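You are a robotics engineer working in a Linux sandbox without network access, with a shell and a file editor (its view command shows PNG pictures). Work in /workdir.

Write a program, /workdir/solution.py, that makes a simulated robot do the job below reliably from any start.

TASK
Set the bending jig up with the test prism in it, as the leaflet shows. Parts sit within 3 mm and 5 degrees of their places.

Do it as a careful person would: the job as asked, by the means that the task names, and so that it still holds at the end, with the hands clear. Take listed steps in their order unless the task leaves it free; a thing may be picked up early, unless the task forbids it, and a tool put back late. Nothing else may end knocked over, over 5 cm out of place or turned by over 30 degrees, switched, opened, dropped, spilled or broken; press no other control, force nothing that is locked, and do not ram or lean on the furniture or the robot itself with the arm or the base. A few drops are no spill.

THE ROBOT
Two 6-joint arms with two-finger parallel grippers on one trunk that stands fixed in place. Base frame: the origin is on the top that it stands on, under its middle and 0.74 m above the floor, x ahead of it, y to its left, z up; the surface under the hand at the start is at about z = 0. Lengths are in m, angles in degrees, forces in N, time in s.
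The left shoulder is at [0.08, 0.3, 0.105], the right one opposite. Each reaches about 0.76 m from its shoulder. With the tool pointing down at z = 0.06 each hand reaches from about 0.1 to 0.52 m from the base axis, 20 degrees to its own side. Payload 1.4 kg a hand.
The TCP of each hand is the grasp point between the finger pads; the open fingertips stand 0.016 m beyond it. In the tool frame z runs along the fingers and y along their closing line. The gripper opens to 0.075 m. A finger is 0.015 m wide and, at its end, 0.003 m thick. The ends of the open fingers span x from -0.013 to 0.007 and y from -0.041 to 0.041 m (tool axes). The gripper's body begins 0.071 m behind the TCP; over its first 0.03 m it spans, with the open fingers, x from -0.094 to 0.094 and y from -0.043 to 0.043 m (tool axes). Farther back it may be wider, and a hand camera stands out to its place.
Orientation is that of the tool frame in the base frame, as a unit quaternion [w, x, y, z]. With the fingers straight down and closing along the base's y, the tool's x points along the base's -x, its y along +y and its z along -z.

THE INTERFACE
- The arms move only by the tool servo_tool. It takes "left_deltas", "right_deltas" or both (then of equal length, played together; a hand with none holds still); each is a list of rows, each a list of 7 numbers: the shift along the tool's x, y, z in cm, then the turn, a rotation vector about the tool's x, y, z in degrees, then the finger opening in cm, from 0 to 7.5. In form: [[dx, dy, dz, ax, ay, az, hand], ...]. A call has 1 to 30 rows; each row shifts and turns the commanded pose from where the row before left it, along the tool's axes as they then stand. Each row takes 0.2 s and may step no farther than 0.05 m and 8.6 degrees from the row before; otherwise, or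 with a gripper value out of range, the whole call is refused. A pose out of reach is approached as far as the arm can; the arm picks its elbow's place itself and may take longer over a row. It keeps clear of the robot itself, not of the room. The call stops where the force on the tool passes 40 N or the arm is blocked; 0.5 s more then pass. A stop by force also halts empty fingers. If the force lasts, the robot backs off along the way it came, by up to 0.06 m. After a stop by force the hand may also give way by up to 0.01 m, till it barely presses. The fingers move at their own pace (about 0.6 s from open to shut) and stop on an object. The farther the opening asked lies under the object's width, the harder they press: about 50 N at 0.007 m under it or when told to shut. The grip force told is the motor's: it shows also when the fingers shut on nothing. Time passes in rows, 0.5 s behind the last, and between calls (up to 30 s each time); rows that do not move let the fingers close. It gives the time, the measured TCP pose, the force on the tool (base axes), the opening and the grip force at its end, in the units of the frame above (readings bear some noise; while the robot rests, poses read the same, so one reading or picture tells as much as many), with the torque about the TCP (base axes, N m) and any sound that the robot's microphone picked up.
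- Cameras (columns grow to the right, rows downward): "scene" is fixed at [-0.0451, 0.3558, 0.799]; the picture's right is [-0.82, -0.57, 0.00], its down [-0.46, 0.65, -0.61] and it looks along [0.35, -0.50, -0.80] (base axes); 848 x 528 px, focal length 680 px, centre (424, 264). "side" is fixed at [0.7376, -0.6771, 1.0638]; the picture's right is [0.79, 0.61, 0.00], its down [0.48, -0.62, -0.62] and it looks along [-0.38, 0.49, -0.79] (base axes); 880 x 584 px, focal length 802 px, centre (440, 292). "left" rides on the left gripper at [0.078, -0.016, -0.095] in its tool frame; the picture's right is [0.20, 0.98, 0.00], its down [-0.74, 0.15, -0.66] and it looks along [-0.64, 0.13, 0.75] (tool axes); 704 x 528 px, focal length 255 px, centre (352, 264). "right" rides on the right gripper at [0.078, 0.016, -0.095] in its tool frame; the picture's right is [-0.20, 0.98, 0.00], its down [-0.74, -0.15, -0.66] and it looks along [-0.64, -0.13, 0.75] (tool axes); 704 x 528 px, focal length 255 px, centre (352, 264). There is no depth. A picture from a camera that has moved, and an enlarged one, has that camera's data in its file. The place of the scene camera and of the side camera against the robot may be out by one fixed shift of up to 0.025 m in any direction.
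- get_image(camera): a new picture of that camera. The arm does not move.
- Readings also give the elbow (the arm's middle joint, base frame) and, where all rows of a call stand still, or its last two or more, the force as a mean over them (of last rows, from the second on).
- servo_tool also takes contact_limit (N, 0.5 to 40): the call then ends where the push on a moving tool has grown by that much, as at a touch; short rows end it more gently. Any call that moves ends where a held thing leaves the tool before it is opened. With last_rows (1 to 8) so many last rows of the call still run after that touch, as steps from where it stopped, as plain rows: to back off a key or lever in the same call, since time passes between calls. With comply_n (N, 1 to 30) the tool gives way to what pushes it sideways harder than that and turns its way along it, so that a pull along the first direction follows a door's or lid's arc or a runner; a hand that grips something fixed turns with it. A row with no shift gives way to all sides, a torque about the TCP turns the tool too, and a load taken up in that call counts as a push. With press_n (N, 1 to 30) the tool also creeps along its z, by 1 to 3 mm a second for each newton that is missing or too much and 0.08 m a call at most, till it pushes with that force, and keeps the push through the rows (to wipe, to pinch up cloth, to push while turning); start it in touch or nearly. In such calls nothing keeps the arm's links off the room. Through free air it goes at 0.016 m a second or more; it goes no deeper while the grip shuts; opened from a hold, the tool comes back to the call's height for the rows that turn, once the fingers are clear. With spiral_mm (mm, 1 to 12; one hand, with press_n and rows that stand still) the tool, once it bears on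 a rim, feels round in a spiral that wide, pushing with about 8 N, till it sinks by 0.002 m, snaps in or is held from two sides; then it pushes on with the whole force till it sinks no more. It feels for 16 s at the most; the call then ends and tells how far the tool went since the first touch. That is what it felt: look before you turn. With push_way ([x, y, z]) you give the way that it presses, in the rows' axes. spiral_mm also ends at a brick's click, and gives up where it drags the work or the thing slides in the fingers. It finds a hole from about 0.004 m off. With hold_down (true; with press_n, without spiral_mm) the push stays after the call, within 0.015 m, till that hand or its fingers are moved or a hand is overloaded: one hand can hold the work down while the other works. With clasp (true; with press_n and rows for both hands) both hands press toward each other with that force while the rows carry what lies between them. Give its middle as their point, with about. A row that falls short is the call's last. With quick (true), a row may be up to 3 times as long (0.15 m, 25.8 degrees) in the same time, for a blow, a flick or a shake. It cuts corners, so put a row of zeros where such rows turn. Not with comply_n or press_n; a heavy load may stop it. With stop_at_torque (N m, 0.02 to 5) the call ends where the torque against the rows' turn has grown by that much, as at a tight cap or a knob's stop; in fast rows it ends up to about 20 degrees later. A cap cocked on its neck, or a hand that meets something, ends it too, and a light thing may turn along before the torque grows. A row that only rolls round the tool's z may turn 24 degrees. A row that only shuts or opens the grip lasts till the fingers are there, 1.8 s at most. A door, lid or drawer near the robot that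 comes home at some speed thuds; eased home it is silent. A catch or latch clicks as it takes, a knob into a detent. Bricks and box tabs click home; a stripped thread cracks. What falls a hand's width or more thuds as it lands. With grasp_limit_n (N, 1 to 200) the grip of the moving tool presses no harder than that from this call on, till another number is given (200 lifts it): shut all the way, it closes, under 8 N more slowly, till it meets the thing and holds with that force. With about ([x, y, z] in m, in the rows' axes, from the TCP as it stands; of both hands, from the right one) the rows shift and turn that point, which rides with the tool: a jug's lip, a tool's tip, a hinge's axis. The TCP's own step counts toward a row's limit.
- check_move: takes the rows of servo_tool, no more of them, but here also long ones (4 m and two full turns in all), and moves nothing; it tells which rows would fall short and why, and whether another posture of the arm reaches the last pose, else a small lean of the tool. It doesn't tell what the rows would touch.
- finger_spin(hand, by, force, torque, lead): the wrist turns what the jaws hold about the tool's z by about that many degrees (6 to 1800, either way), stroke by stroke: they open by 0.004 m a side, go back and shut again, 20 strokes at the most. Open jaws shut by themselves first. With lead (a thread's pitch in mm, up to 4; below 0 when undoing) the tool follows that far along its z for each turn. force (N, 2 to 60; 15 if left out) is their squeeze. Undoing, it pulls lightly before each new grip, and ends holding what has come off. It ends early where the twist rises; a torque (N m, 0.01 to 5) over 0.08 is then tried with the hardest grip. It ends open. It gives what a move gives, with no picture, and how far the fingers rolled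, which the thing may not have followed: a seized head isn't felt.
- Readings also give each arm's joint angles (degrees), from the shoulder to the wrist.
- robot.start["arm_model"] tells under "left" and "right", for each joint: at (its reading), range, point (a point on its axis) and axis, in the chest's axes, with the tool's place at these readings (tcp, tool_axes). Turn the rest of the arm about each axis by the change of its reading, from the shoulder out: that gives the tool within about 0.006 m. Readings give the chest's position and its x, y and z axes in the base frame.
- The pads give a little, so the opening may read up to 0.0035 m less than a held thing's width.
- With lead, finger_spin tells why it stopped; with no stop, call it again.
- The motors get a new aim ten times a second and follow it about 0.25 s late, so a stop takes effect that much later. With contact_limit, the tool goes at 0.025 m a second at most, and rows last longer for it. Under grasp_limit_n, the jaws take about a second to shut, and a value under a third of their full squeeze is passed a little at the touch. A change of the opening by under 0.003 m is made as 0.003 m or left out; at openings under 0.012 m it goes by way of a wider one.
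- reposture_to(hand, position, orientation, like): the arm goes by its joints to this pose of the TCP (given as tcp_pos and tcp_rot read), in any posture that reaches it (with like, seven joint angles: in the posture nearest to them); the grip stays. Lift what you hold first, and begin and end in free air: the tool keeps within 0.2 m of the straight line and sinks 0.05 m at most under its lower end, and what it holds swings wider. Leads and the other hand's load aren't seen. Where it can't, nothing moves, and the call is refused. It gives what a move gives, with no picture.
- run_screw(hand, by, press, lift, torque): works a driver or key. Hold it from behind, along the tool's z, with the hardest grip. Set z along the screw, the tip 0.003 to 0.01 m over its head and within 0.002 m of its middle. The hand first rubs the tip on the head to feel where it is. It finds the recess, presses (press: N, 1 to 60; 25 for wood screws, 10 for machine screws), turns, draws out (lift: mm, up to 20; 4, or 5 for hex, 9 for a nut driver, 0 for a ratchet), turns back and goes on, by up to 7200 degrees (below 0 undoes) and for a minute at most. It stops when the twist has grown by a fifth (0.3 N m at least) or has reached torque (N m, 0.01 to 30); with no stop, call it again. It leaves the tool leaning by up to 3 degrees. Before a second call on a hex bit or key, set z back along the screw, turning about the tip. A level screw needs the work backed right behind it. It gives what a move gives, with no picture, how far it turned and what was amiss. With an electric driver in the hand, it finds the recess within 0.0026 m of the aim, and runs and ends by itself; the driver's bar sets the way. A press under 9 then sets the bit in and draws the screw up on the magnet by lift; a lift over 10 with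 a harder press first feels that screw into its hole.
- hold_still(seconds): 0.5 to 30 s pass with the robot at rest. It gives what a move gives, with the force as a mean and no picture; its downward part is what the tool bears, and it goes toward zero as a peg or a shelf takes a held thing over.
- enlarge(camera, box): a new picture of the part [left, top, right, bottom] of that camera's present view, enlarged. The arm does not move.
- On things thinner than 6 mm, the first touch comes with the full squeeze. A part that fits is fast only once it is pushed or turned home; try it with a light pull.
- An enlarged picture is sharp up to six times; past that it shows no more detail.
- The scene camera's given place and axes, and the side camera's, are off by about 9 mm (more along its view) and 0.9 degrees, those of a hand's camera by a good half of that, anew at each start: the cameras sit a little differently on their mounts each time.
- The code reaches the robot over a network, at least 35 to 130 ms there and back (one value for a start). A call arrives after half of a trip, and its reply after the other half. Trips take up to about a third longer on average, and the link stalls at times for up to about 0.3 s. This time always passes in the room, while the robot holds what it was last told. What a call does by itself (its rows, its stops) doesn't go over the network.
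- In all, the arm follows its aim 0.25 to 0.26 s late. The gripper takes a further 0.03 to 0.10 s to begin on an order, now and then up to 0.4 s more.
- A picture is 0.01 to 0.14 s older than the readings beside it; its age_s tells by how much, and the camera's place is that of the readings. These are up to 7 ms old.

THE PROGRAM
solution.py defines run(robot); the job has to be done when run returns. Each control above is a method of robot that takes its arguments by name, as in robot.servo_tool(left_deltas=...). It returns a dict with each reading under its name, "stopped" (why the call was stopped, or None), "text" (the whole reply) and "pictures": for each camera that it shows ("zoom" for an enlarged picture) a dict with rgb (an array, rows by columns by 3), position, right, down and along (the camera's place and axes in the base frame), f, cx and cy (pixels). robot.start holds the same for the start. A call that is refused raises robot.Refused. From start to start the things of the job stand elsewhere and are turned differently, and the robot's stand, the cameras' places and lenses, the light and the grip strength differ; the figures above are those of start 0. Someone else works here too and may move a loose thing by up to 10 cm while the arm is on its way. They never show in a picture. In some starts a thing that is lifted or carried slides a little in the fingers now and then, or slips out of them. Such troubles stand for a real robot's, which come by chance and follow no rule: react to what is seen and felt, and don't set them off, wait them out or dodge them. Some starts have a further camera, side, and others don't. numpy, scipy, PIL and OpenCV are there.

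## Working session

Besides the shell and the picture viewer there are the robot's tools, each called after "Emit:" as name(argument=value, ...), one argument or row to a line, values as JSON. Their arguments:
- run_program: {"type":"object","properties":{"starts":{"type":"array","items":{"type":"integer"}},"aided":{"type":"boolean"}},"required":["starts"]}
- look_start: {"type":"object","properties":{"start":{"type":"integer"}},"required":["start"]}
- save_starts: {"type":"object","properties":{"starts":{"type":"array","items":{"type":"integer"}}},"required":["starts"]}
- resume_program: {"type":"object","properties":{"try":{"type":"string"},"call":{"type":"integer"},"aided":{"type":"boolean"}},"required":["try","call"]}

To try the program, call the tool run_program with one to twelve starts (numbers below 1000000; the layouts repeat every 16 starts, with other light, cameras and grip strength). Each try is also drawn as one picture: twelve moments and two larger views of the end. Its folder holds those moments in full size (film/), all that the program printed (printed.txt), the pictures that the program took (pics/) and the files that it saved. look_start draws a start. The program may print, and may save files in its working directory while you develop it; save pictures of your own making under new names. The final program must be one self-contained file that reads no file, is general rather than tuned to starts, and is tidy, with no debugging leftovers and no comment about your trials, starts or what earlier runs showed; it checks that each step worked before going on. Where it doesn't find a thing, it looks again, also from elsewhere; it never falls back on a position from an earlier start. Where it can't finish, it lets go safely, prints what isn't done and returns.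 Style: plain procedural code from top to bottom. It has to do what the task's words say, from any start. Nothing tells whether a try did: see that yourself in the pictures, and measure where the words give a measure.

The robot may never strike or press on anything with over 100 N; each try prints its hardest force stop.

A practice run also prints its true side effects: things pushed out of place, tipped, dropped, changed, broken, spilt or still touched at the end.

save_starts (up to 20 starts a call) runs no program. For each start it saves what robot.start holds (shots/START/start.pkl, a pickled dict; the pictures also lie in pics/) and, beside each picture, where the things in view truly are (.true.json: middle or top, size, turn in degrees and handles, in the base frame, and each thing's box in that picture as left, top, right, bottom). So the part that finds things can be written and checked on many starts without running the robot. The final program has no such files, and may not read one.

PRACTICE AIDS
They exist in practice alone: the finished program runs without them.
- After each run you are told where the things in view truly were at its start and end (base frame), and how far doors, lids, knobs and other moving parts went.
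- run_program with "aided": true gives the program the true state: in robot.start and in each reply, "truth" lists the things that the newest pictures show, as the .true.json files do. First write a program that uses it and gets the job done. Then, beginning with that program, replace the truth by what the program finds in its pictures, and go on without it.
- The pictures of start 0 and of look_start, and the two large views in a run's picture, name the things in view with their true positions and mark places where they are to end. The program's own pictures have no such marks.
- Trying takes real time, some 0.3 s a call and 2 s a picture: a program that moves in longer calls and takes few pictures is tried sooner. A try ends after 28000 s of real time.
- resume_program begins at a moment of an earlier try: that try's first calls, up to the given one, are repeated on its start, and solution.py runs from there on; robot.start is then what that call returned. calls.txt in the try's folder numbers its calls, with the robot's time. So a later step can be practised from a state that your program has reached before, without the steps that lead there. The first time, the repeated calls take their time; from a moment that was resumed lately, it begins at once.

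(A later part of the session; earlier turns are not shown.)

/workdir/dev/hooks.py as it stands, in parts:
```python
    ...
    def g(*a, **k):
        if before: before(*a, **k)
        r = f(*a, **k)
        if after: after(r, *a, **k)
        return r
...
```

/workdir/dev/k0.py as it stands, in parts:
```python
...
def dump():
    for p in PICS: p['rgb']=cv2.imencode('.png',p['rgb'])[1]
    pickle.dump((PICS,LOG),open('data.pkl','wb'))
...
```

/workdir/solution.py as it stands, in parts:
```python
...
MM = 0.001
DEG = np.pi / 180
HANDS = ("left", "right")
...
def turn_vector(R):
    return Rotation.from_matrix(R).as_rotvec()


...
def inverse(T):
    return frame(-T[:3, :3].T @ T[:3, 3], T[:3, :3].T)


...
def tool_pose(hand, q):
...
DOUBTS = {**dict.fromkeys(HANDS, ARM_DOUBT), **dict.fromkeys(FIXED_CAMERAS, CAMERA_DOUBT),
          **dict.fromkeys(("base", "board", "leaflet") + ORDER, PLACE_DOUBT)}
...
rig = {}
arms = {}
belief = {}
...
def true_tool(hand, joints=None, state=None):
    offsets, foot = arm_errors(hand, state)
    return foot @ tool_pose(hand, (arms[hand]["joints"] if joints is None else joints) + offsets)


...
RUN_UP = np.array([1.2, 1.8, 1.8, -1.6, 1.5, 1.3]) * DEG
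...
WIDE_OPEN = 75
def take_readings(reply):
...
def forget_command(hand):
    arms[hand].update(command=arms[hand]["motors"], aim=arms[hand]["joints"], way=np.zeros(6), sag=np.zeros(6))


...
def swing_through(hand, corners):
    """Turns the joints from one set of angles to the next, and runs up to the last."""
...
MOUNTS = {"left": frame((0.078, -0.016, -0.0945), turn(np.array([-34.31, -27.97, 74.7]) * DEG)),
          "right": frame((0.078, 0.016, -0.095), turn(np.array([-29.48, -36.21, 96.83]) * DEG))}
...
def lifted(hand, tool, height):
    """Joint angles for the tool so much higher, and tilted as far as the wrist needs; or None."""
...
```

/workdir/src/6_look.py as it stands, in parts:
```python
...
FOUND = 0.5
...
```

Emit:
run_program(
  starts=[0,3,4,8],
)

```text
start 0: the program ran to its end; ended at 799 s after 380 calls; force stops 0; side effects: fj head is still touched; picture: runs/009_start0/film.png
truly, at the start (base frame, m): bending jig base middle [0.227, -0.064, 0.026], turned 105.0 degrees; support roller middle [0.241, -0.365, 0.021], turned -124.0 degrees; guide column middle [0.257, -0.279, 0.063], turned -124.0 degrees; support roller middle [0.21, -0.41, 0.021], turned -124.0 degrees; guide column middle [0.315, -0.318, 0.063], turned -124.0 degrees; test prism middle [0.389, 0.035, 0.02], turned 74.0 degrees; crosshead middle [0.493, 0.097, 0.019], turned 174.0 degrees; pressure pad middle [0.205, 0.231, 0.011], turned 174.0 degrees; jig parts board middle [0.252, -0.348, 0.016], turned -124.0 degrees; leaflet middle [0.676, -0.071, 0.133], turned -91.0 degrees
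truly, at the end (base frame, m): bending jig base middle [0.227, -0.064, 0.026], turned 105.0 degrees; support roller middle [0.215, -0.015, 0.035], turned -75.0 degrees; guide column middle [0.171, -0.079, 0.073], turned -66.0 degrees; support roller middle [0.24, -0.113, 0.035], turned -75.0 degrees; guide column middle [0.283, -0.05, 0.073], turned -75.0 degrees; test prism middle [0.227, -0.064, 0.06], turned 105.0 degrees; crosshead middle [0.388, -0.353, 0.07], turned 150.0 degrees; pressure pad middle [0.205, 0.231, 0.011], turned 174.0 degrees; jig parts board middle [0.252, -0.348, 0.016], turned -124.0 degrees; leaflet middle [0.676, -0.071, 0.133], turned -91.0 degrees
4 sh=1.00 chi=1 [-0.7 -0.5  0.2] [-0.1  0.1 -0.1]
[361 761s]   fingers right 0 31.9 50.2
[362 764s]   shift r z=88 err [-2.2 -0.1 -9.5] 1.6 F [-0. -1. -6.] w=31.9 sag [-0.4 -1.3  2.6 -1.3  0.3 -0.3]
[362 764s] PLAN crosshead ('right', 0.18, [54, 1, 106, 63, 10, 38], [4.0, 0.0, 29.0])
[362 764s] ASIDE crosshead [ 395. -360.    0.]
[363 768s]   swing r z=89 err [-2.2  1.6 -2.1] 0.7 F [ 3. -2. -2.] w=31.9 sag [-0.6 -2.3  1.8 -1.1  0.  -0.5]
[364 770s]   shift r z=69 err [1.4 0.4 4.2] 0.5 F [-0.  0. -2.] w=31.9 sag [-0.6 -2.3  1.8 -1.1  0.  -0.5]
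[365 772s]   shift r z=49 err [1.4 0.7 4.8] 0.4 F [-0. -1. -2.] w=31.9 sag [-0.6 -2.3  1.8 -1.1  0.  -0.5]
[366 774s]   shift r z=29 err [1.  1.2 3.9] 0.3 F [-1.  0. -2.] w=31.9 sag [-0.6 -2.3  1.8 -1.1  0.  -0.5]
[367 776s]   shift r z=20 err [0.4 1.6 8.4] 0.4 F [ 0. -0.  3.] w=31.9 sag [-0.6 -2.3  1.8 -1.1  0.  -0.5]
[368 777s]   shift r z=16 err [ 0.3  1.6 12.6] 0.3 F [ 3. -1.  5.] w=31.9 sag [-0.6 -2.3  1.8 -1.1  0.  -0.5]
[369 779s]   fingers right 43 42.8 0.1
[370 781s]   shift r z=54 err [3.9 1.  6.7] 1.3 F [ 1.  0. -3.] w=42.8 sag [-0.6 -2.3  1.8 -1.1  0.  -0.5]
[371 781s]   fit #90 right f394 crosshead s=0.84 sh=1.00 chi=0 [2.3 0.4 0.2] [-0.1  0.   0. ]
[371 781s]   cand #90 right crosshead [(0.82, [397, -358, 0])]
[371 781s]   fit #90 right f394 crosshead s=0.84 sh=1.00 chi=0 [2.3 0.4 0.2] [-0.1  0.1  0. ]
[371 781s] PLAN crosshead ('right', 0.47, [-9, 16, 107, 53, -13, -70], [54, 1, 106, 63, 10, 38], [4.0, 0.0, 29.0])
[372 786s]   swing r z=76 err [ 2.9 -0.7  3.5] 0.7 F [ 2. -0.  3.] w=55.8 sag [-0.7 -1.9  3.1 -1.5  0.1 -0.5]
[373 786s]   fit #91 right f415 crosshead s=0.84 sh=1.00 chi=2 [ 0.7  0.6 -0.4] [-0.   0.2  0.1]
[374 789s]   swing r z=66 err [-1.3 -1.7  0.8] 0.1 F [-3. -1.  1.] w=55.8 sag [-0.4 -1.6  2.9 -1.5  0.1 -0.3]
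[375 791s]   swing r z=66 err [ 0.1 -0.3  0.1] 0.4 F [ 1. -1.  2.] w=55.8 sag [-0.4 -1.4  2.6 -1.2  0.1 -0.4]
[376 793s]   shift r z=29 err [-0.8  0.   2.4] 0.3 F [ 0. -1.  2.] w=55.8 sag [-0.4 -1.4  2.6 -1.2  0.1 -0.4]
[377 793s]   fit #92 right f388 crosshead s=0.84 sh=1.00 chi=1 [-0.7 -0.6  0.2] [-0.1  0.  -0.1]
[378 794s]   shift r z=29 err [-1.   0.2  1.4] 0.4 F [0. 1. 4.] w=55.8 sag [-0.4 -1.4  2.6 -1.2  0.1 -0.4]
[379 796s]   fingers right 0 31.9 49.7
[380 799s]   shift r z=89 err [-2.3  0.9 -7.7] 1.6 F [ 2. -1. -4.] w=31.9 sag [-0.4 -1.4  2.6 -1.2  0.1 -0.4]
[380 799s] MISHAP the crosshead can't be fitted
Stopped: the crosshead can't be fitted
[380 799s] END real 745 cpu 43

start 3: the program ran to its end; ended at 551 s after 275 calls; force stops 0; side effects: none; picture: runs/009_start3/film.png
truly, at the start (base frame, m): bending jig base middle [0.323, -0.036, 0.026], turned -68.0 degrees; support roller middle [0.426, -0.378, 0.021], turned -102.0 degrees; guide column middle [0.408, -0.292, 0.063], turned -102.0 degrees; support roller middle [0.415, -0.432, 0.021], turned -102.0 degrees; guide column middle [0.477, -0.307, 0.063], turned -102.0 degrees; test prism middle [0.284, 0.299, 0.02], turned 31.0 degrees; crosshead middle [0.472, 0.345, 0.019], turned 119.0 degrees; pressure pad middle [0.582, 0.196, 0.011], turned 105.0 degrees; jig parts board middle [0.43, -0.358, 0.016], turned -102.0 degrees; leaflet middle [0.649, -0.137, 0.133], turned -95.0 degrees
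truly, at the end (base frame, m): bending jig base middle [0.323, -0.036, 0.026], turned -68.0 degrees; support roller middle [0.303, 0.01, 0.035], turned -68.0 degrees; guide column middle [0.271, -0.058, 0.073], turned -49.0 degrees; support roller middle [0.341, -0.083, 0.035], turned -68.0 degrees; guide column middle [0.378, -0.015, 0.073], turned -58.0 degrees; test prism middle [0.324, -0.037, 0.06], turned -68.0 degrees; crosshead middle [0.325, -0.036, 0.099], turned 112.0 degrees; pressure pad middle [0.325, -0.037, 0.122], turned 60.0 degrees; jig parts board middle [0.43, -0.358, 0.016], turned -102.0 degrees
. -2.] w=57.8 sag [-0.1  0.1 -0.5  0.3  0.2 -0.1]
[257 518s]   swing l z=48 err [ 1.3 -1.2  3.5] 0.5 F [-2. -0.  2.] w=57.8 sag [-0.   0.2 -0.2  0.2  0.1  0.1]
[258 520s]   swing l z=48 err [-0.3 -0.6  0.5] 0.3 F [ 5. -2.  2.] w=57.8 sag [ 0.1  0.1  0.2 -0.3  0.1  0.1]
[259 522s]   shift l z=22 err [-1.1 -0.5  1.4] 0.2 F [-0. -1.  3.] w=57.8 sag [ 0.1  0.1  0.2 -0.3  0.1  0.1]
[260 522s]   fit #72 left f538 pad s=0.78 sh=1.00 chi=0 [ 0.1 -0.3  0.3] [-0.1 -0.1 -0.1]
[261 523s]   fingers left 0 33.0 49.6
[262 525s]   shift l z=54 err [ -4.4   0.2 -12.5] 1.8 F [-7.  1. -4.] w=33.0 sag [ 0.1  0.1  0.2 -0.3  0.1  0.1]
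[262 525s] PLAN pad ('left', 0.57, [-49, 16, 87, 49, 6, 4], [6.0, 0.0, 22.0])
[263 531s]   swing l z=165 err [1.1 2.9 1.9] 0.6 F [-2. -1.  1.] w=33.0 sag [-0.3 -0.4 -0.5 -0.5 -0.1 -0.1]
[264 531s]   fit #73 left f421 base s=0.83 sh=0.24 chi=1 [-0.3 -0.9 -0. ] [0.1 0.1 0.1]
[264 531s]   fit #73 left f421 pad s=0.84 sh=0.81 chi=0 [0.6 0.1 1.3] [ 0.2 -0.4  0. ]
[264 531s]   SEAT pad [ 1.6 -1.7 35.6] [-0.2  0.5  0.4]
[265 534s]   swing l z=146 err [-0.1 -0.4  1.2] 0.1 F [-0. -0.  1.] w=33.0 sag [-0.2 -0.4 -0.2 -0.6 -0.   0. ]
[266 534s]   fit #74 left f418 base s=0.82 sh=0.26 chi=1 [ 0.4 -0.2  0.3] [ 0.   0.1 -0.1]
[266 534s]   fit #74 left f418 pad s=0.86 sh=0.81 chi=0 [-0.  -0.   0.1] [ 0.1 -0.1 -0. ]
[266 534s]   SEAT pad [-0.7  0.4 15. ] [-0.1  0.1  0.1]
[267 536s]   shift l z=127 err [ 0.9 -1.7  5.4] 0.6 F [ 2. -2.  7.] w=33.0 sag [-0.2 -0.4 -0.2 -0.6 -0.   0. ]
[268 537s]   shift l z=124 err [ 1.3 -2.1  8.5] 0.8 F [ 3. -3.  8.] w=33.0 sag [-0.2 -0.4 -0.2 -0.6 -0.   0. ]
[269 538s]   shift l z=121 err [ 1.5 -2.4 11.5] 1.3 F [ 1. -2.  8.] w=33.0 sag [-0.2 -0.4 -0.2 -0.6 -0.   0. ]
[270 538s]   fit #75 left f418 base s=0.82 sh=0.28 chi=2 [-0.3  0.9 -0.8] [ 0.1 -0.  -0.1]
[270 538s]   fit #75 left f418 pad s=0.86 sh=0.71 chi=0 [ 0.1  0.  -0. ] [ 0.1 -0.2  0. ]
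[270 538s]   SEAT pad [-3.4 -1.7  1.4] [-0.7  1.4  0. ]
[271 539s]   fingers left 46 45.900000000000006 0.0
[272 541s]   shift l z=151 err [ 2.2 -3.2  2.3] 1.0 F [-4.  4. -3.] w=45.9 sag [-0.2 -0.4 -0.2 -0.6 -0.   0. ]
[273 541s]   fit #76 left f359 base s=0.81 sh=0.23 chi=1 [-0.3  0.6  0.6] [-0.   0.1 -0. ]
[273 541s]   fit #76 left f359 pad s=0.74 sh=0.91 chi=3 [1.9 1.2 1. ] [-0.1 -0.4  0. ]
[273 541s] CHECK pad [-1.7 -1.5  1. ] 0.5
[275 551s]   swing l z=239 err [ 0.8 -0.2 -1.2] 0.2 F [ 2. -1.  1.] w=45.9 sag [ 0.1 -0.4 -0.2  0.1  0.2  0.1]
The jig is set up.
[275 551s] END real 520 cpu 38

start 4: the program ran to its end; ended at 467 s after 173 calls; force stops 0; side effects: none; picture: runs/009_start4/film.png
truly, at the start (base frame, m): bending jig base middle [0.49, 0.105, 0.026], turned -92.0 degrees; support roller middle [0.345, -0.3, 0.021], turned -80.0 degrees; guide column middle [0.297, -0.227, 0.063], turned -80.0 degrees; support roller middle [0.354, -0.354, 0.021], turned -80.0 degrees; guide column middle [0.366, -0.215, 0.063], turned -80.0 degrees; test prism middle [0.335, 0.127, 0.02], turned -103.0 degrees; crosshead middle [0.311, -0.048, 0.019], turned 159.0 degrees; pressure pad middle [0.299, 0.281, 0.011], turned 63.0 degrees; jig parts board middle [0.342, -0.28, 0.016], turned -80.0 degrees; leaflet middle [0.731, 0.001, 0.133], turned -88.0 degrees
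truly, at the end (base frame, m): bending jig base middle [0.49, 0.105, 0.026], turned -92.0 degrees; support roller middle [0.254, 0.006, 0.005], turned -30.0 degrees; guide column middle [0.297, -0.227, 0.063], turned -80.0 degrees; support roller middle [0.354, -0.354, 0.021], turned -80.0 degrees; guide column middle [0.366, -0.215, 0.063], turned -80.0 degrees; test prism middle [0.335, 0.127, 0.02], turned -103.0 degrees; crosshead middle [0.311, -0.048, 0.019], turned 159.0 degrees; pressure pad middle [0.299, 0.281, 0.011], turned 63.0 degrees; jig parts board middle [0.342, -0.28, 0.016], turned -80.0 degrees
(0.21, [245, 1, 5])]
[158 417s]   fit #55 right f624 roller s=0.58 sh=1.00 chi=0 [-0.6 -0.8  0. ] [ 0.2  0.4 -0. ]
[158 417s] FOUND roller 1 table [258.   1.   5.] z [0.49 0.87 0.  ]
[158 417s] PLAN roller 1 None
[158 417s] PLAN roller 1 ('right', 0.92, [58, 34, 85, 62, 1, 0], [4.0, 0.0, 12.0])
[159 424s]   swing r z=52 err [ 1.8 -1.9  1.8] 0.7 F [ 1. -1.  1.] w=24.5 sag [-0.3 -0.2  1.  -1.1 -0.1 -0.6]
[160 424s]   fit #56 right f497 roller s=0.45 sh=1.00 chi=0 [0.5 0.3 0.5] [-0.1 -0.1  0. ]
[160 424s]   cand #56 right roller 1 [(0.51, [259, 3, 5])]
[160 424s]   fit #56 right f497 roller s=0.45 sh=1.00 chi=0 [0.5 0.3 0.5] [-0.1 -0.1  0. ]
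[160 424s] LOST roller 1 [258.   1.   5.]
[160 424s] MISHAP the roller 1 is not where it should be
Trying again, as the roller 1 is not where it should be.
[161 424s]   cand #57 right roller 1 [(0.51, [261, 1, 5]), (0.25, [258, 1, 5]), (0.24, [249, 4, 5])]
[162 424s]   cand #58 right roller 1 [(0.45, [259, 3, 5]), (0.22, [248, 3, 5]), (0.21, [271, -21, 5])]
[164 436s]   swing r z=235 err [-0.5  2.2 -0.2] 0.7 F [-1.  0.  3.] w=24.5 sag [-0.5  0.2  0.7 -1.2 -0.1 -0.2]
[166 445s]   swing l z=175 err [ 2.3 -0.2  1.6] 0.7 F [-1. -0.  2.] w=75.0 sag [-0.1 -0.   0.2 -0.4  0.3  0.2]
[167 445s]   cand #59 left roller 1 [(0.67, [252, -19, 5]), (0.3, [310, -11, 5]), (0.27, [258, -22, 5])]
[168 445s]   cand #60 left roller 1 [(0.56, [254, -18, 5]), (0.25, [262, -21, 5]), (0.21, [248, -15, 5])]
[168 445s]   fit #60 left f610 roller s=0.71 sh=1.00 chi=0 [-0.2  0.6 -0.9] [ 0.1  1.9 -0.1]
[168 445s] FOUND roller 1 table [253. -18.   5.] z [0.47 0.88 0.  ]
[168 445s] PLAN roller 1 None
[168 445s] PLAN roller 1 ('right', 0.92, [57, 30, 91, 59, 1, -2], [4.0, 0.0, 12.0])
[170 457s]   swing l z=229 err [ 0.5  0.7 -1.7] 0.5 F [ 1. -1.  3.] w=75.0 sag [ 0.  -0.4  0.2 -0.4  0.5  0.3]
[172 467s]   swing r z=52 err [ 0.7 -0.  -1.6] 0.5 F [-0. -0.  2.] w=24.5 sag [-0.4  0.1  0.6 -0.9 -0.1 -0.5]
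[173 467s]   fit #61 right f490 roller s=0.24 sh=0.90 chi=0 [ 6.  -0.1 -2.1] [ 0.  -1.3 -0. ]
[173 467s]   cand #61 right roller 1 [(0.51, [262, 2, 5]), (0.4, [253, -7, 5]), (0.27, [247, -18, 5])]
[173 467s]   fit #61 right f490 roller s=0.46 sh=0.83 chi=3 [ 5.6  0.3 19.1] [-0.1 -1.5 -0. ]
[173 467s] LOST roller 1 [253. -18.   5.]
[173 467s] MISHAP the roller 1 is not where it should be
Trying again, as the roller 1 is not where it should be.
[173 467s] MISHAP the roller 1 can't be fitted
Stopped: the roller 1 can't be fitted
[173 467s] END real 529 cpu 152

start 8: the program ran to its end; ended at 258 s after 136 calls; force stops 0; side effects: fj roller is still touched; picture: runs/009_start8/film.png
truly, at the start (base frame, m): bending jig base middle [0.45, 0.119, 0.026], turned -33.0 degrees; support roller middle [0.292, -0.227, 0.021], turned -117.0 degrees; guide column middle [0.298, -0.139, 0.063], turned -117.0 degrees; support roller middle [0.267, -0.275, 0.021], turned -117.0 degrees; guide column middle [0.36, -0.172, 0.063], turned -117.0 degrees; test prism middle [0.146, 0.152, 0.02], turned -88.0 degrees; crosshead middle [0.395, 0.298, 0.019], turned 90.0 degrees; pressure pad middle [0.577, 0.281, 0.011], turned 78.0 degrees; jig parts board middle [0.301, -0.209, 0.016], turned -117.0 degrees; leaflet middle [0.696, -0.001, 0.133], turned -89.0 degrees
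truly, at the end (base frame, m): bending jig base middle [0.45, 0.119, 0.026], turned -33.0 degrees; support roller middle [0.493, 0.094, 0.07], turned -34.0 degrees; guide column middle [0.298, -0.139, 0.063], turned -117.0 degrees; support roller middle [0.267, -0.275, 0.021], turned -117.0 degrees; guide column middle [0.36, -0.172, 0.063], turned -117.0 degrees; test prism middle [0.146, 0.152, 0.02], turned -88.0 degrees; crosshead middle [0.395, 0.298, 0.019], turned 90.0 degrees; pressure pad middle [0.577, 0.281, 0.011], turned 78.0 degrees; leaflet middle [0.696, -0.001, 0.133], turned -89.0 degrees; jig parts board middle [0.301, -0.209, 0.016], turned -117.0 degrees
2s]   fit #43 right f402 roller s=0.80 sh=0.15 chi=0 [-0.1 -0.1 -0.4] [ 0.1  0.2 -0. ]
[125 242s]   fit #44 right f255 roller s=0.59 sh=0.15 chi=0 [ 0.2 -0.  -1. ] [ 0.   0.8 -0. ]
[125 242s] MISHAP the roller 1 can't be made out in the fingers
Trying again, as the roller 1 can't be made out in the fingers.
[126 245s]   shift r z=77 err [-0.2  0.8  1. ] 0.1 F [-7. -7. -3.] w=8.5 sag [ 0.2  0.2 -0.7  0.2  0.4 -0.1]
[126 245s] PLAN roller 1 ('right', 0.66, [44, 54, 46, 48, 1, -17], [0.0, 0.0, 13.0])
[127 248s]   swing r z=78 err [-0.6  0.2 -2.1] 0.3 F [ 0. -1.  1.] w=8.5 sag [ 0.1  0.1 -0.8  0.2  0.4 -0.1]
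[128 248s]   fit #45 right f395 base s=0.66 sh=0.70 chi=1 [-0.2 -0.5  1.3] [-0.2  0.1 -0.2]
[128 248s]   fit #45 right f395 roller s=0.79 sh=0.66 chi=0 [0.4 0.  0.1] [-0.   0.8  0. ]
[128 248s]   SEAT roller 1 [ 0.7  0.5 28.3] [ 1.1 -0.1  0.1]
[129 250s]   swing r z=70 err [-0.8  0.5 -2. ] 0.2 F [1. 2. 1.] w=8.5 sag [ 0.   0.1 -1.3  0.5  0.4 -0. ]
[130 250s]   fit #46 right f398 base s=0.67 sh=0.69 chi=1 [0.4 0.5 0.1] [ 0.  0. -0.]
[130 250s]   fit #46 right f398 roller s=0.78 sh=0.66 chi=0 [ 0. -0.  0.] [-0.   0.1 -0. ]
[130 250s]   SEAT roller 1 [ 0.4 -0.2 21.4] [0.  0.  0.1]
[131 252s]   shift r z=50 err [-0.7  0.   4.1] 0.4 F [6. 6. 2.] w=8.5 sag [ 0.   0.1 -1.3  0.5  0.4 -0. ]
[132 254s]   shift r z=39 err [-0.7  0.1 10.5] 0.2 F [7. 5. 4.] w=8.5 sag [ 0.   0.1 -1.3  0.5  0.4 -0. ]
[133 254s]   fit #47 right f401 base s=0.69 sh=0.63 chi=0 [-0.5  0.   0.7] [-0.1  0.   0. ]
[133 254s]   fit #47 right f401 roller s=0.76 sh=0.16 chi=0 [-0.5 -0.1 -0.2] [ 0.1 -0.4 -0. ]
[133 254s]   SEAT roller 1 [0.1 0.4 2.9] [-0.2  0.1  0. ]
[134 254s]   fit #48 right f401 base s=0.68 sh=0.63 chi=0 [-0.  0.  0.] [-0. -0.  0.]
[134 254s]   fit #48 right f401 roller s=0.75 sh=0.15 chi=0 [ 0.1 -0.1 -0.3] [ 0.1 -0.3 -0. ]
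[135 254s]   fit #49 right f255 roller s=0.60 sh=0.27 chi=0 [-2.9 -0.  -2.3] [-0.   6.5 -0. ]
[135 254s]   SEAT roller 1 [0.6 2.7 5.7] [ 6.2  0.2 -1.1]
[135 254s] MISHAP the roller 1 does not go home
Trying again, as the roller 1 does not go home.
[136 258s]   shift r z=79 err [0.7 1.6 3.8] 0.3 F [4. 3. 1.] w=8.5 sag [ 0.   0.1 -1.3  0.5  0.4 -0. ]
[136 258s] PLAN roller 1 ('right', 0.85, [40, 49, 57, 37, -11, -15], [1.0, 0.0, 9.0])
[136 258s] MISHAP there is no free spot for the roller 1
Trying again, as there is no free spot for the roller 1.
[136 258s] MISHAP the roller 1 can't be fitted
Stopped: the roller 1 can't be fitted
[136 258s] END real 284 cpu 39
```

```bash
cd /workdir; cat > dev/g.sh <<'E'
#!/bin/sh
# dev/g.sh RUN [from-call to-call] : events only, or everything within calls
f=$(ls -d /workdir/runs/$1*|head -1)/printed.txt
if [ -z "$2" ]; then grep -E "STOP|MISH|TEXT|LOST|FOUND|ASIDE|CHECK|Trace|Error|END|jig is" $f | cut -c1-150
else awk -v a=$2 -v b=$3 '{n=substr($1,2)+0} n>=a && n<=b' $f | sed 's/ sag .*//' | cut -c1-${W:-150}; fi
E
chmod +x dev/g.sh; for r in 009_start0 009_start3 009_start4 009_start8; do echo == $r; dev/g.sh $r; done
```

```text
== 009_start0
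[51 131s] CHECK roller 1 [ 0.2 -0.2  0.2] 0.3
[76 178s] CHECK roller 2 [-0.1  0.   0.2] 1.1
[105 241s] CHECK prism [-0.6  0.4 -0.6] 0.4
[129 291s] CHECK column 1 [-0.1 -0.4 -0.2] 0.6
[146 325s] CHECK column 2 [-0.3 -0.1 -0.2] 0.1
[164 360s] MISHAP the fingers don't get to the crosshead
[181 392s] MISHAP the fingers don't get to the crosshead
[210 455s] FOUND base table [233. -66.   0.] z [0. 0. 1.]
[210 455s] MISHAP the base was not where it had been
[210 455s] ASIDE crosshead [ 395. -360.    0.]
[230 507s] ASIDE crosshead [ 395. -360.    0.]
[246 538s] ASIDE crosshead [ 395. -360.    0.]
[264 573s] ASIDE crosshead [ 395. -360.    0.]
[280 604s] ASIDE crosshead [ 395. -360.    0.]
[297 637s] ASIDE crosshead [ 395. -360.    0.]
[313 668s] ASIDE crosshead [ 395. -360.    0.]
[329 700s] ASIDE crosshead [ 395. -360.    0.]
[346 733s] ASIDE crosshead [ 395. -360.    0.]
[362 764s] ASIDE crosshead [ 395. -360.    0.]
[380 799s] MISHAP the crosshead can't be fitted
[380 799s] END real 745 cpu 43
== 009_start3
[49 120s] CHECK roller 1 [0.5 0.3 0. ] 0.2
[68 155s] MISHAP the roller 2 can't be made out in the fingers
[80 170s] CHECK roller 2 [0.4 0.5 0. ] 0.5
[110 229s] CHECK prism [-1.3 -0.2  0.3] 0.4
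[138 286s] CHECK column 1 [-0.  -0.8 -0.2] 0.4
[167 338s] CHECK column 2 [ 0.2 -0.   0.1] 0.2
[179 367s] ASIDE crosshead [395. 180.   0.]
[208 429s] MISHAP the fingers don't get to the crosshead
[242 490s] FOUND base table [322. -34.   0.] z [0. 0. 1.]
[242 490s] MISHAP the base was not where it had been
[273 541s] CHECK pad [-1.7 -1.5  1. ] 0.5
The jig is set up.
[275 551s] END real 520 cpu 38
== 009_start4
[19 63s] FOUND base table [502. 101.   0.] z [0. 0. 1.]
[28 91s] FOUND base table [502. 101.   0.] z [0. 0. 1.]
[54 150s] MISHAP the roller 1 does not go home
[78 191s] MISHAP the roller 1 does not go home
[100 229s] MISHAP the roller 1 does not go home
[101 232s] ASIDE roller 1 [260.  -0.   5.]
[124 308s] ASIDE roller 1 [260.  -0.   5.]
[133 356s] LOST roller 1 [260.  -1.   5.]
[133 356s] MISHAP the roller 1 is not where it should be
[138 362s] FOUND roller 1 table [258.   1.   5.] z [0.5  0.87 0.  ]
[140 369s] LOST roller 1 [258.   1.   5.]
[140 369s] MISHAP the roller 1 is not where it should be
[148 390s] FOUND roller 1 table [253. -18.   5.] z [0.47 0.88 0.  ]
[153 412s] LOST roller 1 [253. -18.   5.]
[153 412s] MISHAP the roller 1 is not where it should be
[158 417s] FOUND roller 1 table [258.   1.   5.] z [0.49 0.87 0.  ]
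[160 424s] LOST roller 1 [258.   1.   5.]
[160 424s] MISHAP the roller 1 is not where it should be
[168 445s] FOUND roller 1 table [253. -18.   5.] z [0.47 0.88 0.  ]
[173 467s] LOST roller 1 [253. -18.   5.]
[173 467s] MISHAP the roller 1 is not where it should be
[173 467s] MISHAP the roller 1 can't be fitted
[173 467s] END real 529 cpu 152
== 009_start8
[59 136s] MISHAP the roller 1 can't be made out in the fingers
[81 174s] MISHAP the roller 1 can't be made out in the fingers
[97 196s] MISHAP the roller 1 does not go home
[98 200s] MISHAP there is no free spot for the roller 1
[112 224s] MISHAP the roller 1 can't be made out in the fingers
[125 242s] MISHAP the roller 1 can't be made out in the fingers
[135 254s] MISHAP the roller 1 does not go home
[136 258s] MISHAP there is no free spot for the roller 1
[136 258s] MISHAP the roller 1 can't be fitted
[136 258s] END real 284 cpu 39
```

```bash
cd /workdir && awk '{n=substr($1,2)+0} n>=146 && n<=211' runs/009_start0/printed.txt | grep -v cand | cut -c1-165
```

```text
[146 325s]   fit #46 right f399 base s=0.76 sh=0.46 chi=0 [0.3 0.5 0.1] [0.1 0.  0. ]
[146 325s]   fit #46 right f399 column s=0.82 sh=0.78 chi=0 [-0.1 -0.3 -0.2] [0.  0.1 0. ]
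[146 325s] CHECK column 2 [-0.3 -0.1 -0.2] 0.1
[146 325s] PLAN crosshead ('right', 2.63, [36, 54, 55, 38, -31, -38], [69, -17, 129, 39, 35, 45], [14.0, 0.0, 24.0])
[148 333s]   swing r z=72 err [0.7 0.9 1.9] 0.5 F [8. 4. 2.] w=56.0 sag [ 0.1 -0.1  0.3  0.   0.  -0. ]
[149 333s]   fit #47 right f455 crosshead s=0.83 sh=0.95 chi=3 [ 1.3 -1.8  4. ] [-0.5 -0.4 -0.1]
[150 336s]   swing r z=63 err [0.2 0.8 2.1] 0.2 F [-2. -2.  0.] w=56.0 sag [ 0.  -0.1  0.6 -0.1  0.  -0.1]
[151 338s]   shift r z=26 err [-1.6  0.1  1.8] 0.2 F [2. 0. 3.] w=56.0 sag [ 0.  -0.1  0.6 -0.1  0.  -0.1]
[152 338s]   fit #48 right f432 crosshead s=0.87 sh=1.00 chi=1 [-0.5 -1.1 -0.5] [-0.1 -0.1  0. ]
[153 340s]   shift r z=63 err [-0.8  0.7  0.2] 0.5 F [-3. -1. -2.] w=56.0 sag [ 0.  -0.1  0.6 -0.1  0.  -0.1]
[154 342s]   swing r z=62 err [-0.9  1.7  1.7] 0.2 F [-2. -3.  1.] w=56.0 sag [-0.1 -0.4  1.6 -0.8  0.  -0.3]
[155 345s]   swing r z=62 err [ 0.2 -0.6 -2.7] 0.1 F [-5. -4. -1.] w=56.0 sag [-0.1 -0.5  1.3 -0.6  0.  -0.2]
[156 347s]   swing r z=62 err [-0.8 -1.3 -1.2] 0.3 F [-11.  -7.  -1.] w=56.0 sag [-0.  -0.4  1.  -0.7  0.  -0.1]
[157 350s]   swing r z=62 err [-0.5 -0.2  2.4] 0.3 F [-4. -3.  0.] w=56.0 sag [ 0.  -0.3  1.1 -0.9  0.3  0.1]
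[158 352s]   shift r z=25 err [-0.6 -0.2  1.2] 0.4 F [ 2. -0.  2.] w=56.0 sag [ 0.  -0.3  1.1 -0.9  0.3  0.1]
[159 352s]   fit #49 right f435 crosshead s=0.86 sh=1.00 chi=1 [ 0.8 -0.3  0.9] [-0.2 -0.2  0.1]
[160 354s]   shift r z=60 err [ 0.6 -0.1 -2.1] 0.1 F [-1. -2. -2.] w=56.0 sag [ 0.  -0.3  1.1 -0.9  0.3  0.1]
[161 356s]   swing r z=62 err [ 0.4 -1.  -1.5] 0.3 F [4. 1. 2.] w=56.0 sag [ 0.1  0.1 -0.   0.   0.3  0.1]
[162 358s]   shift r z=31 err [2.  0.4 7.3] 0.2 F [2. 0. 3.] w=56.0 sag [ 0.1  0.1 -0.   0.   0.3  0.1]
[163 358s]   fit #50 right f425 crosshead s=0.83 sh=1.00 chi=1 [-0.4 -1.2  0.5] [-0.2 -0.1 -0. ]
[164 360s]   shift r z=68 err [ 1.6 -0.3  1.8] 0.3 F [-7. -4. -3.] w=56.0 sag [ 0.1  0.1 -0.   0.   0.3  0.1]
[164 360s] MISHAP the fingers don't get to the crosshead
[164 360s] PLAN crosshead ('right', 2.63, [36, 54, 55, 38, -31, -38], [69, -17, 129, 39, 35, 44], [14.0, 0.0, 24.0])
[165 365s]   swing r z=72 err [1.4 0.6 0.7] 0.2 F [-13.  -9.  -2.] w=56.0 sag [ 0.1 -0.4  1.2 -0.7  0.1 -0. ]
[166 365s]   fit #51 right f451 crosshead s=0.81 sh=0.93 chi=1 [ 0.1 -0.1  0.4] [ 0.  -0.  -0.2]
[167 368s]   swing r z=63 err [-1.6  1.1  2. ] 0.2 F [-1. -2.  2.] w=56.0 sag [-0.1 -0.1  0.8 -0.5 -0.1 -0.2]
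[168 370s]   swing r z=63 err [-1.2  0.3 -2.2] 0.2 F [-12.  -8.  -2.] w=56.0 sag [-0.2  0.   0.4 -0.2 -0.1 -0.2]
[169 372s]   shift r z=31 err [0.6 1.7 3.2] 0.2 F [2. 2. 3.] w=56.0 sag [-0.2  0.   0.4 -0.2 -0.1 -0.2]
[170 372s]   fit #52 right f422 crosshead s=0.85 sh=1.00 chi=1 [ 0.7 -0.1  1. ] [-0.2 -0.2  0.1]
[171 374s]   shift r z=68 err [-0.4  0.7 -9. ] 0.9 F [-8. -5. -5.] w=56.0 sag [-0.2  0.   0.4 -0.2 -0.1 -0.2]
[172 376s]   swing r z=62 err [1.1 1.1 4.3] 0.4 F [2. 1. 3.] w=56.0 sag [-0.2 -0.   1.2 -0.6 -0.2 -0.2]
[173 379s]   swing r z=62 err [ 0.1  0.1 -1.4] 0.3 F [3. 2. 2.] w=56.0 sag [-0.2 -0.4  1.7 -1.  -0.  -0.2]
[174 381s]   shift r z=31 err [-1.9 -1.4 -6. ] 0.7 F [2. 1. 3.] w=56.0 sag [-0.2 -0.4  1.7 -1.  -0.  -0.2]
[175 381s]   fit #53 right f438 crosshead s=0.89 sh=1.00 chi=1 [ 0.2 -0.2 -0.4] [-0.1 -0.1  0. ]
[176 383s]   shift r z=66 err [ -1.   -0.8 -10. ] 0.9 F [-5. -3. -2.] w=56.0 sag [-0.2 -0.4  1.7 -1.  -0.  -0.2]
[177 385s]   swing r z=62 err [ 0.1 -0.2 -4.5] 0.3 F [4. 1. 2.] w=56.0 sag [-0.1 -0.7  1.4 -0.7  0.1  0. ]
[178 388s]   swing r z=62 err [ 0.1 -0.5  4.6] 0.8 F [ 2. -0.  1.] w=56.0 sag [-0.1  0.2  0.3  0.1  0.1  0.1]
[179 390s]   shift r z=22 err [ 1.2 -0.8  0.6] 0.7 F [1. 0. 2.] w=56.0 sag [-0.1  0.2  0.3  0.1  0.1  0.1]
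[180 390s]   fit #54 right f435 crosshead s=0.88 sh=1.00 chi=1 [ 0.1 -1.1  1.5] [-0.3 -0.2  0.1]
[181 392s]   shift r z=57 err [ 0.6 -1.4 -6.7] 1.3 F [-2. -2. -2.] w=56.0 sag [-0.1  0.2  0.3  0.1  0.1  0.1]
[181 392s] MISHAP the fingers don't get to the crosshead
[181 392s] PLAN crosshead ('right', 2.63, [36, 54, 55, 38, -31, -38], [69, -17, 129, 39, 35, 44], [14.0, 0.0, 24.0])
[182 397s]   swing r z=72 err [ 0.1 -0.  -3.9] 0.7 F [-11.  -7.  -1.] w=56.0 sag [-0.1 -0.5  1.2 -0.6  0.   0. ]
[183 397s]   fit #55 right f440 crosshead s=0.81 sh=0.95 chi=1 [ 0.6  0.6 -0.4] [ 0.   0.1 -0. ]
[184 399s]   swing r z=62 err [1.4 0.5 1.6] 0.1 F [8. 5. 3.] w=56.0 sag [-0.  -1.   2.3 -1.2  0.1  0.1]
[185 402s]   swing r z=62 err [ 1.3 -1.   0.4] 0.4 F [ 2. -0.  2.] w=56.0 sag [ 0.  -0.8  2.1 -1.  -0.1  0.1]
[186 404s]   swing r z=62 err [-0.7 -0.7 -2.6] 0.2 F [8. 5. 2.] w=56.0 sag [ 0.  -0.6  1.2 -0.4 -0.1 -0. ]
[187 407s]   swing r z=63 err [1.1 1.5 3.4] 0.4 F [7. 4. 3.] w=56.0 sag [ 0.  -0.9  2.3 -1.  -0.   0.1]
[188 409s]   swing r z=63 err [-1.9 -0.5  0.4] 0.3 F [ 2. -0.  2.] w=56.0 sag [-0.  -0.7  2.1 -1.2  0.   0.2]
[189 411s]   shift r z=26 err [-1.2  0.2  2.3] 0.2 F [5. 2. 2.] w=56.0 sag [-0.  -0.7  2.1 -1.2  0.   0.2]
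[190 411s]   fit #56 right f431 crosshead s=0.87 sh=1.00 chi=1 [ 0.2 -1.1  1.4] [-0.3 -0.2 -0.1]
[191 413s]   shift r z=62 err [ 0.2  0.9 -4.5] 0.3 F [-1. -2. -2.] w=56.0 sag [-0.  -0.7  2.1 -1.2  0.   0.2]
[192 416s]   swing r z=62 err [ 0.9  1.7 -1.5] 0.1 F [8. 5. 3.] w=56.0 sag [-0.1 -1.3  3.  -1.5  0.1  0.2]
[193 418s]   swing r z=62 err [-1.5 -0.6  1.7] 0.1 F [2. 1. 3.] w=56.0 sag [-0.1 -0.7  2.2 -1.2 -0.   0.1]
[194 421s]   swing r z=63 err [-0.1  0.2 -1.1] 0.2 F [-12.  -8.  -3.] w=56.0 sag [-0.2 -0.7  1.9 -0.9 -0.2 -0. ]
[195 423s]   shift r z=31 err [-1.4 -0.6 -1. ] 0.5 F [5. 2. 1.] w=56.0 sag [-0.2 -0.7  1.9 -0.9 -0.2 -0. ]
[196 423s]   fit #57 right f434 crosshead s=0.88 sh=1.00 chi=1 [ 0.9 -0.1  1. ] [-0.2 -0.2  0.1]
[197 424s]   shift r z=31 err [-2.1 -1.2 -4.9] 0.8 F [-9. -6. -1.] w=56.0 sag [-0.2 -0.7  1.9 -0.9 -0.2 -0. ]
[198 426s]   fingers right 0 31.7 50.0
[199 429s]   shift r z=91 err [ -5.2  -6.2 -17.9] 3.8 F [-15. -10.  -7.] w=31.7 sag [-0.2 -0.7  1.9 -0.9 -0.2 -0. ]
[199 429s] PLAN crosshead ('right', 1.33, [69, -17, 129, 39, 35, 45], [14.0, 0.0, 24.0])
[201 437s]   swing r z=167 err [-3.8 -1.9 -9.7] 1.9 F [0. 0. 0.] w=31.7 sag [ 0.1 -1.5  0.7 -2.1  0.7  0.1]
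[202 437s]   fit #58 right f406 base s=0.79 sh=0.08 chi=2 [ 1.5 -0.2 -0.2] [-0.  -0.2 -0.1]
[203 437s]   fit #59 right f255 base s=0.77 sh=0.08 chi=2 [ 1.5 -0.2 -0.2] [-0.  -0.3 -0.1]
[206 446s]   swing r z=238 err [-1.   3.9 -4. ] 0.5 F [-2. -1. -1.] w=31.7 sag [-0.5 -0.9 -0.3 -2.   0.1 -0.3]
[208 455s]   swing l z=175 err [-1.1 -1.   0.9] 0.3 F [-1. -1.  2.] w=51.8 sag [ 0.1 -0.1 -0.3 -0.   0.4  0.3]
[210 455s]   fit #62 left f364 base s=0.71 sh=0.60 chi=0 [-0.7 -1.  -1.1] [-0.1 -0.2  2.5]
[210 455s] FOUND base table [233. -66.   0.] z [0. 0. 1.]
[210 455s] MISHAP the base was not where it had been
[210 455s] PLAN crosshead ('right', 1.32, [69, -18, 129, 39, 35, 44], [14.0, 0.0, 24.0])
[210 455s] ASIDE crosshead [ 395. -360.    0.]
```

```bash
cd /workdir && cat > dev/fric2.py <<'E'
import pickle
def run(robot):
    rig["robot"] = robot
    spreads = np.concatenate(list(DOUBTS.values()))
    belief.update(mean=0 * spreads, doubt=np.diag(spreads ** 2))
    arms.update({hand: {"opening": WIDE_OPEN, "mount": MOUNTS[hand]} for hand in HANDS})
    take_readings(robot.start)
    for hand in HANDS:
        forget_command(hand)
        swing_through(hand, [lifted(hand, true_tool(hand), rise * MM) for rise in (25, 70)])
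    Q={'left':np.array([40,45,55,45,-20,-30])*DEG,'right':np.array([-40,50,40,65,5,10])*DEG}
    LOG=[]; rng=np.random.default_rng(0)
    def raw(paths,tag):
        k={}
        for h in HANDS:
            rows=[]
            for c in paths[h]:
                st=inverse(tool_pose(h,arms[h]['command']))@tool_pose(h,c); arms[h]['command']=c
                rows.append([*(st[:3,3]*100),*(turn_vector(st[:3,:3])/DEG),7.5])
            k[h+'_deltas']=np.array(rows).tolist()
        r=robot.servo_tool(**k); take_readings(r)
        if r['stopped']: print(r['stopped'])
        LOG.append((tag,r['t'],{h:(arms[h]['command'].copy(),arms[h]['motors'].copy(),r[h+'_contact_force']) for h in HANDS},r['text']))
    def ease(a,b,n): s=np.linspace(0,1,n+1)[1:]; return [a+(b-a)*x for x in s*s*(3-2*s)]
    C=lambda h:arms[h]['command']
    raw({h:ease(C(h),Q[h],30) for h in HANDS},'go')
    for tag,off,n in (('std',RUN_UP,5),('big',RUN_UP*[1,1.2,2.2,1.6,1,1],5),('bigslow',RUN_UP*[1,1.2,2.2,1.6,1,1],10),('fast',RUN_UP,2)):
        for k in range(8):
            T={h:Q[h]+rng.uniform(-.3,.3,6)*DEG for h in HANDS}
            raw({h:ease(C(h),T[h]-off,3)+[T[h]-off]+ease(T[h]-off,T[h],n) for h in HANDS},tag)
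    for s in(1,-1):
        for k in range(14):
            raw({h:[C(h)+s*np.array([0,0,1,0,0,0])*0.3*DEG] for h in HANDS},'elbow')
    for s in(1,-1):
        for k in range(10):
            raw({h:[C(h)+s*np.array([0,1,0,0,0,0])*0.3*DEG] for h in HANDS},'shoulder')
    pickle.dump(LOG,open('fric.pkl','wb'))
E
cat src/*.py dev/fric2.py > solution.py
```

```text
(no output)
```

Emit:
run_program(
  starts=[0],
)

```text
start 0: the program ran to its end; ended at 139 s after 83 calls; force stops 0; side effects: none; picture: runs/010_start0/film.png
truly, at the start (base frame, m): bending jig base middle [0.227, -0.064, 0.026], turned 105.0 degrees; support roller middle [0.241, -0.365, 0.021], turned -124.0 degrees; guide column middle [0.257, -0.279, 0.063], turned -124.0 degrees; support roller middle [0.21, -0.41, 0.021], turned -124.0 degrees; guide column middle [0.315, -0.318, 0.063], turned -124.0 degrees; test prism middle [0.389, 0.035, 0.02], turned 74.0 degrees; crosshead middle [0.493, 0.097, 0.019], turned 174.0 degrees; pressure pad middle [0.205, 0.231, 0.011], turned 174.0 degrees; jig parts board middle [0.252, -0.348, 0.016], turned -124.0 degrees; leaflet middle [0.676, -0.071, 0.133], turned -91.0 degrees
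truly, at the end (base frame, m): bending jig base middle [0.227, -0.064, 0.026], turned 105.0 degrees; support roller middle [0.241, -0.365, 0.021], turned -124.0 degrees; guide column middle [0.257, -0.279, 0.063], turned -124.0 degrees; support roller middle [0.21, -0.41, 0.021], turned -124.0 degrees; guide column middle [0.315, -0.318, 0.063], turned -124.0 degrees; test prism middle [0.389, 0.035, 0.02], turned 74.0 degrees; crosshead middle [0.493, 0.097, 0.019], turned 174.0 degrees; pressure pad middle [0.205, 0.231, 0.011], turned 174.0 degrees; jig parts board middle [0.252, -0.348, 0.016], turned -124.0 degrees
```

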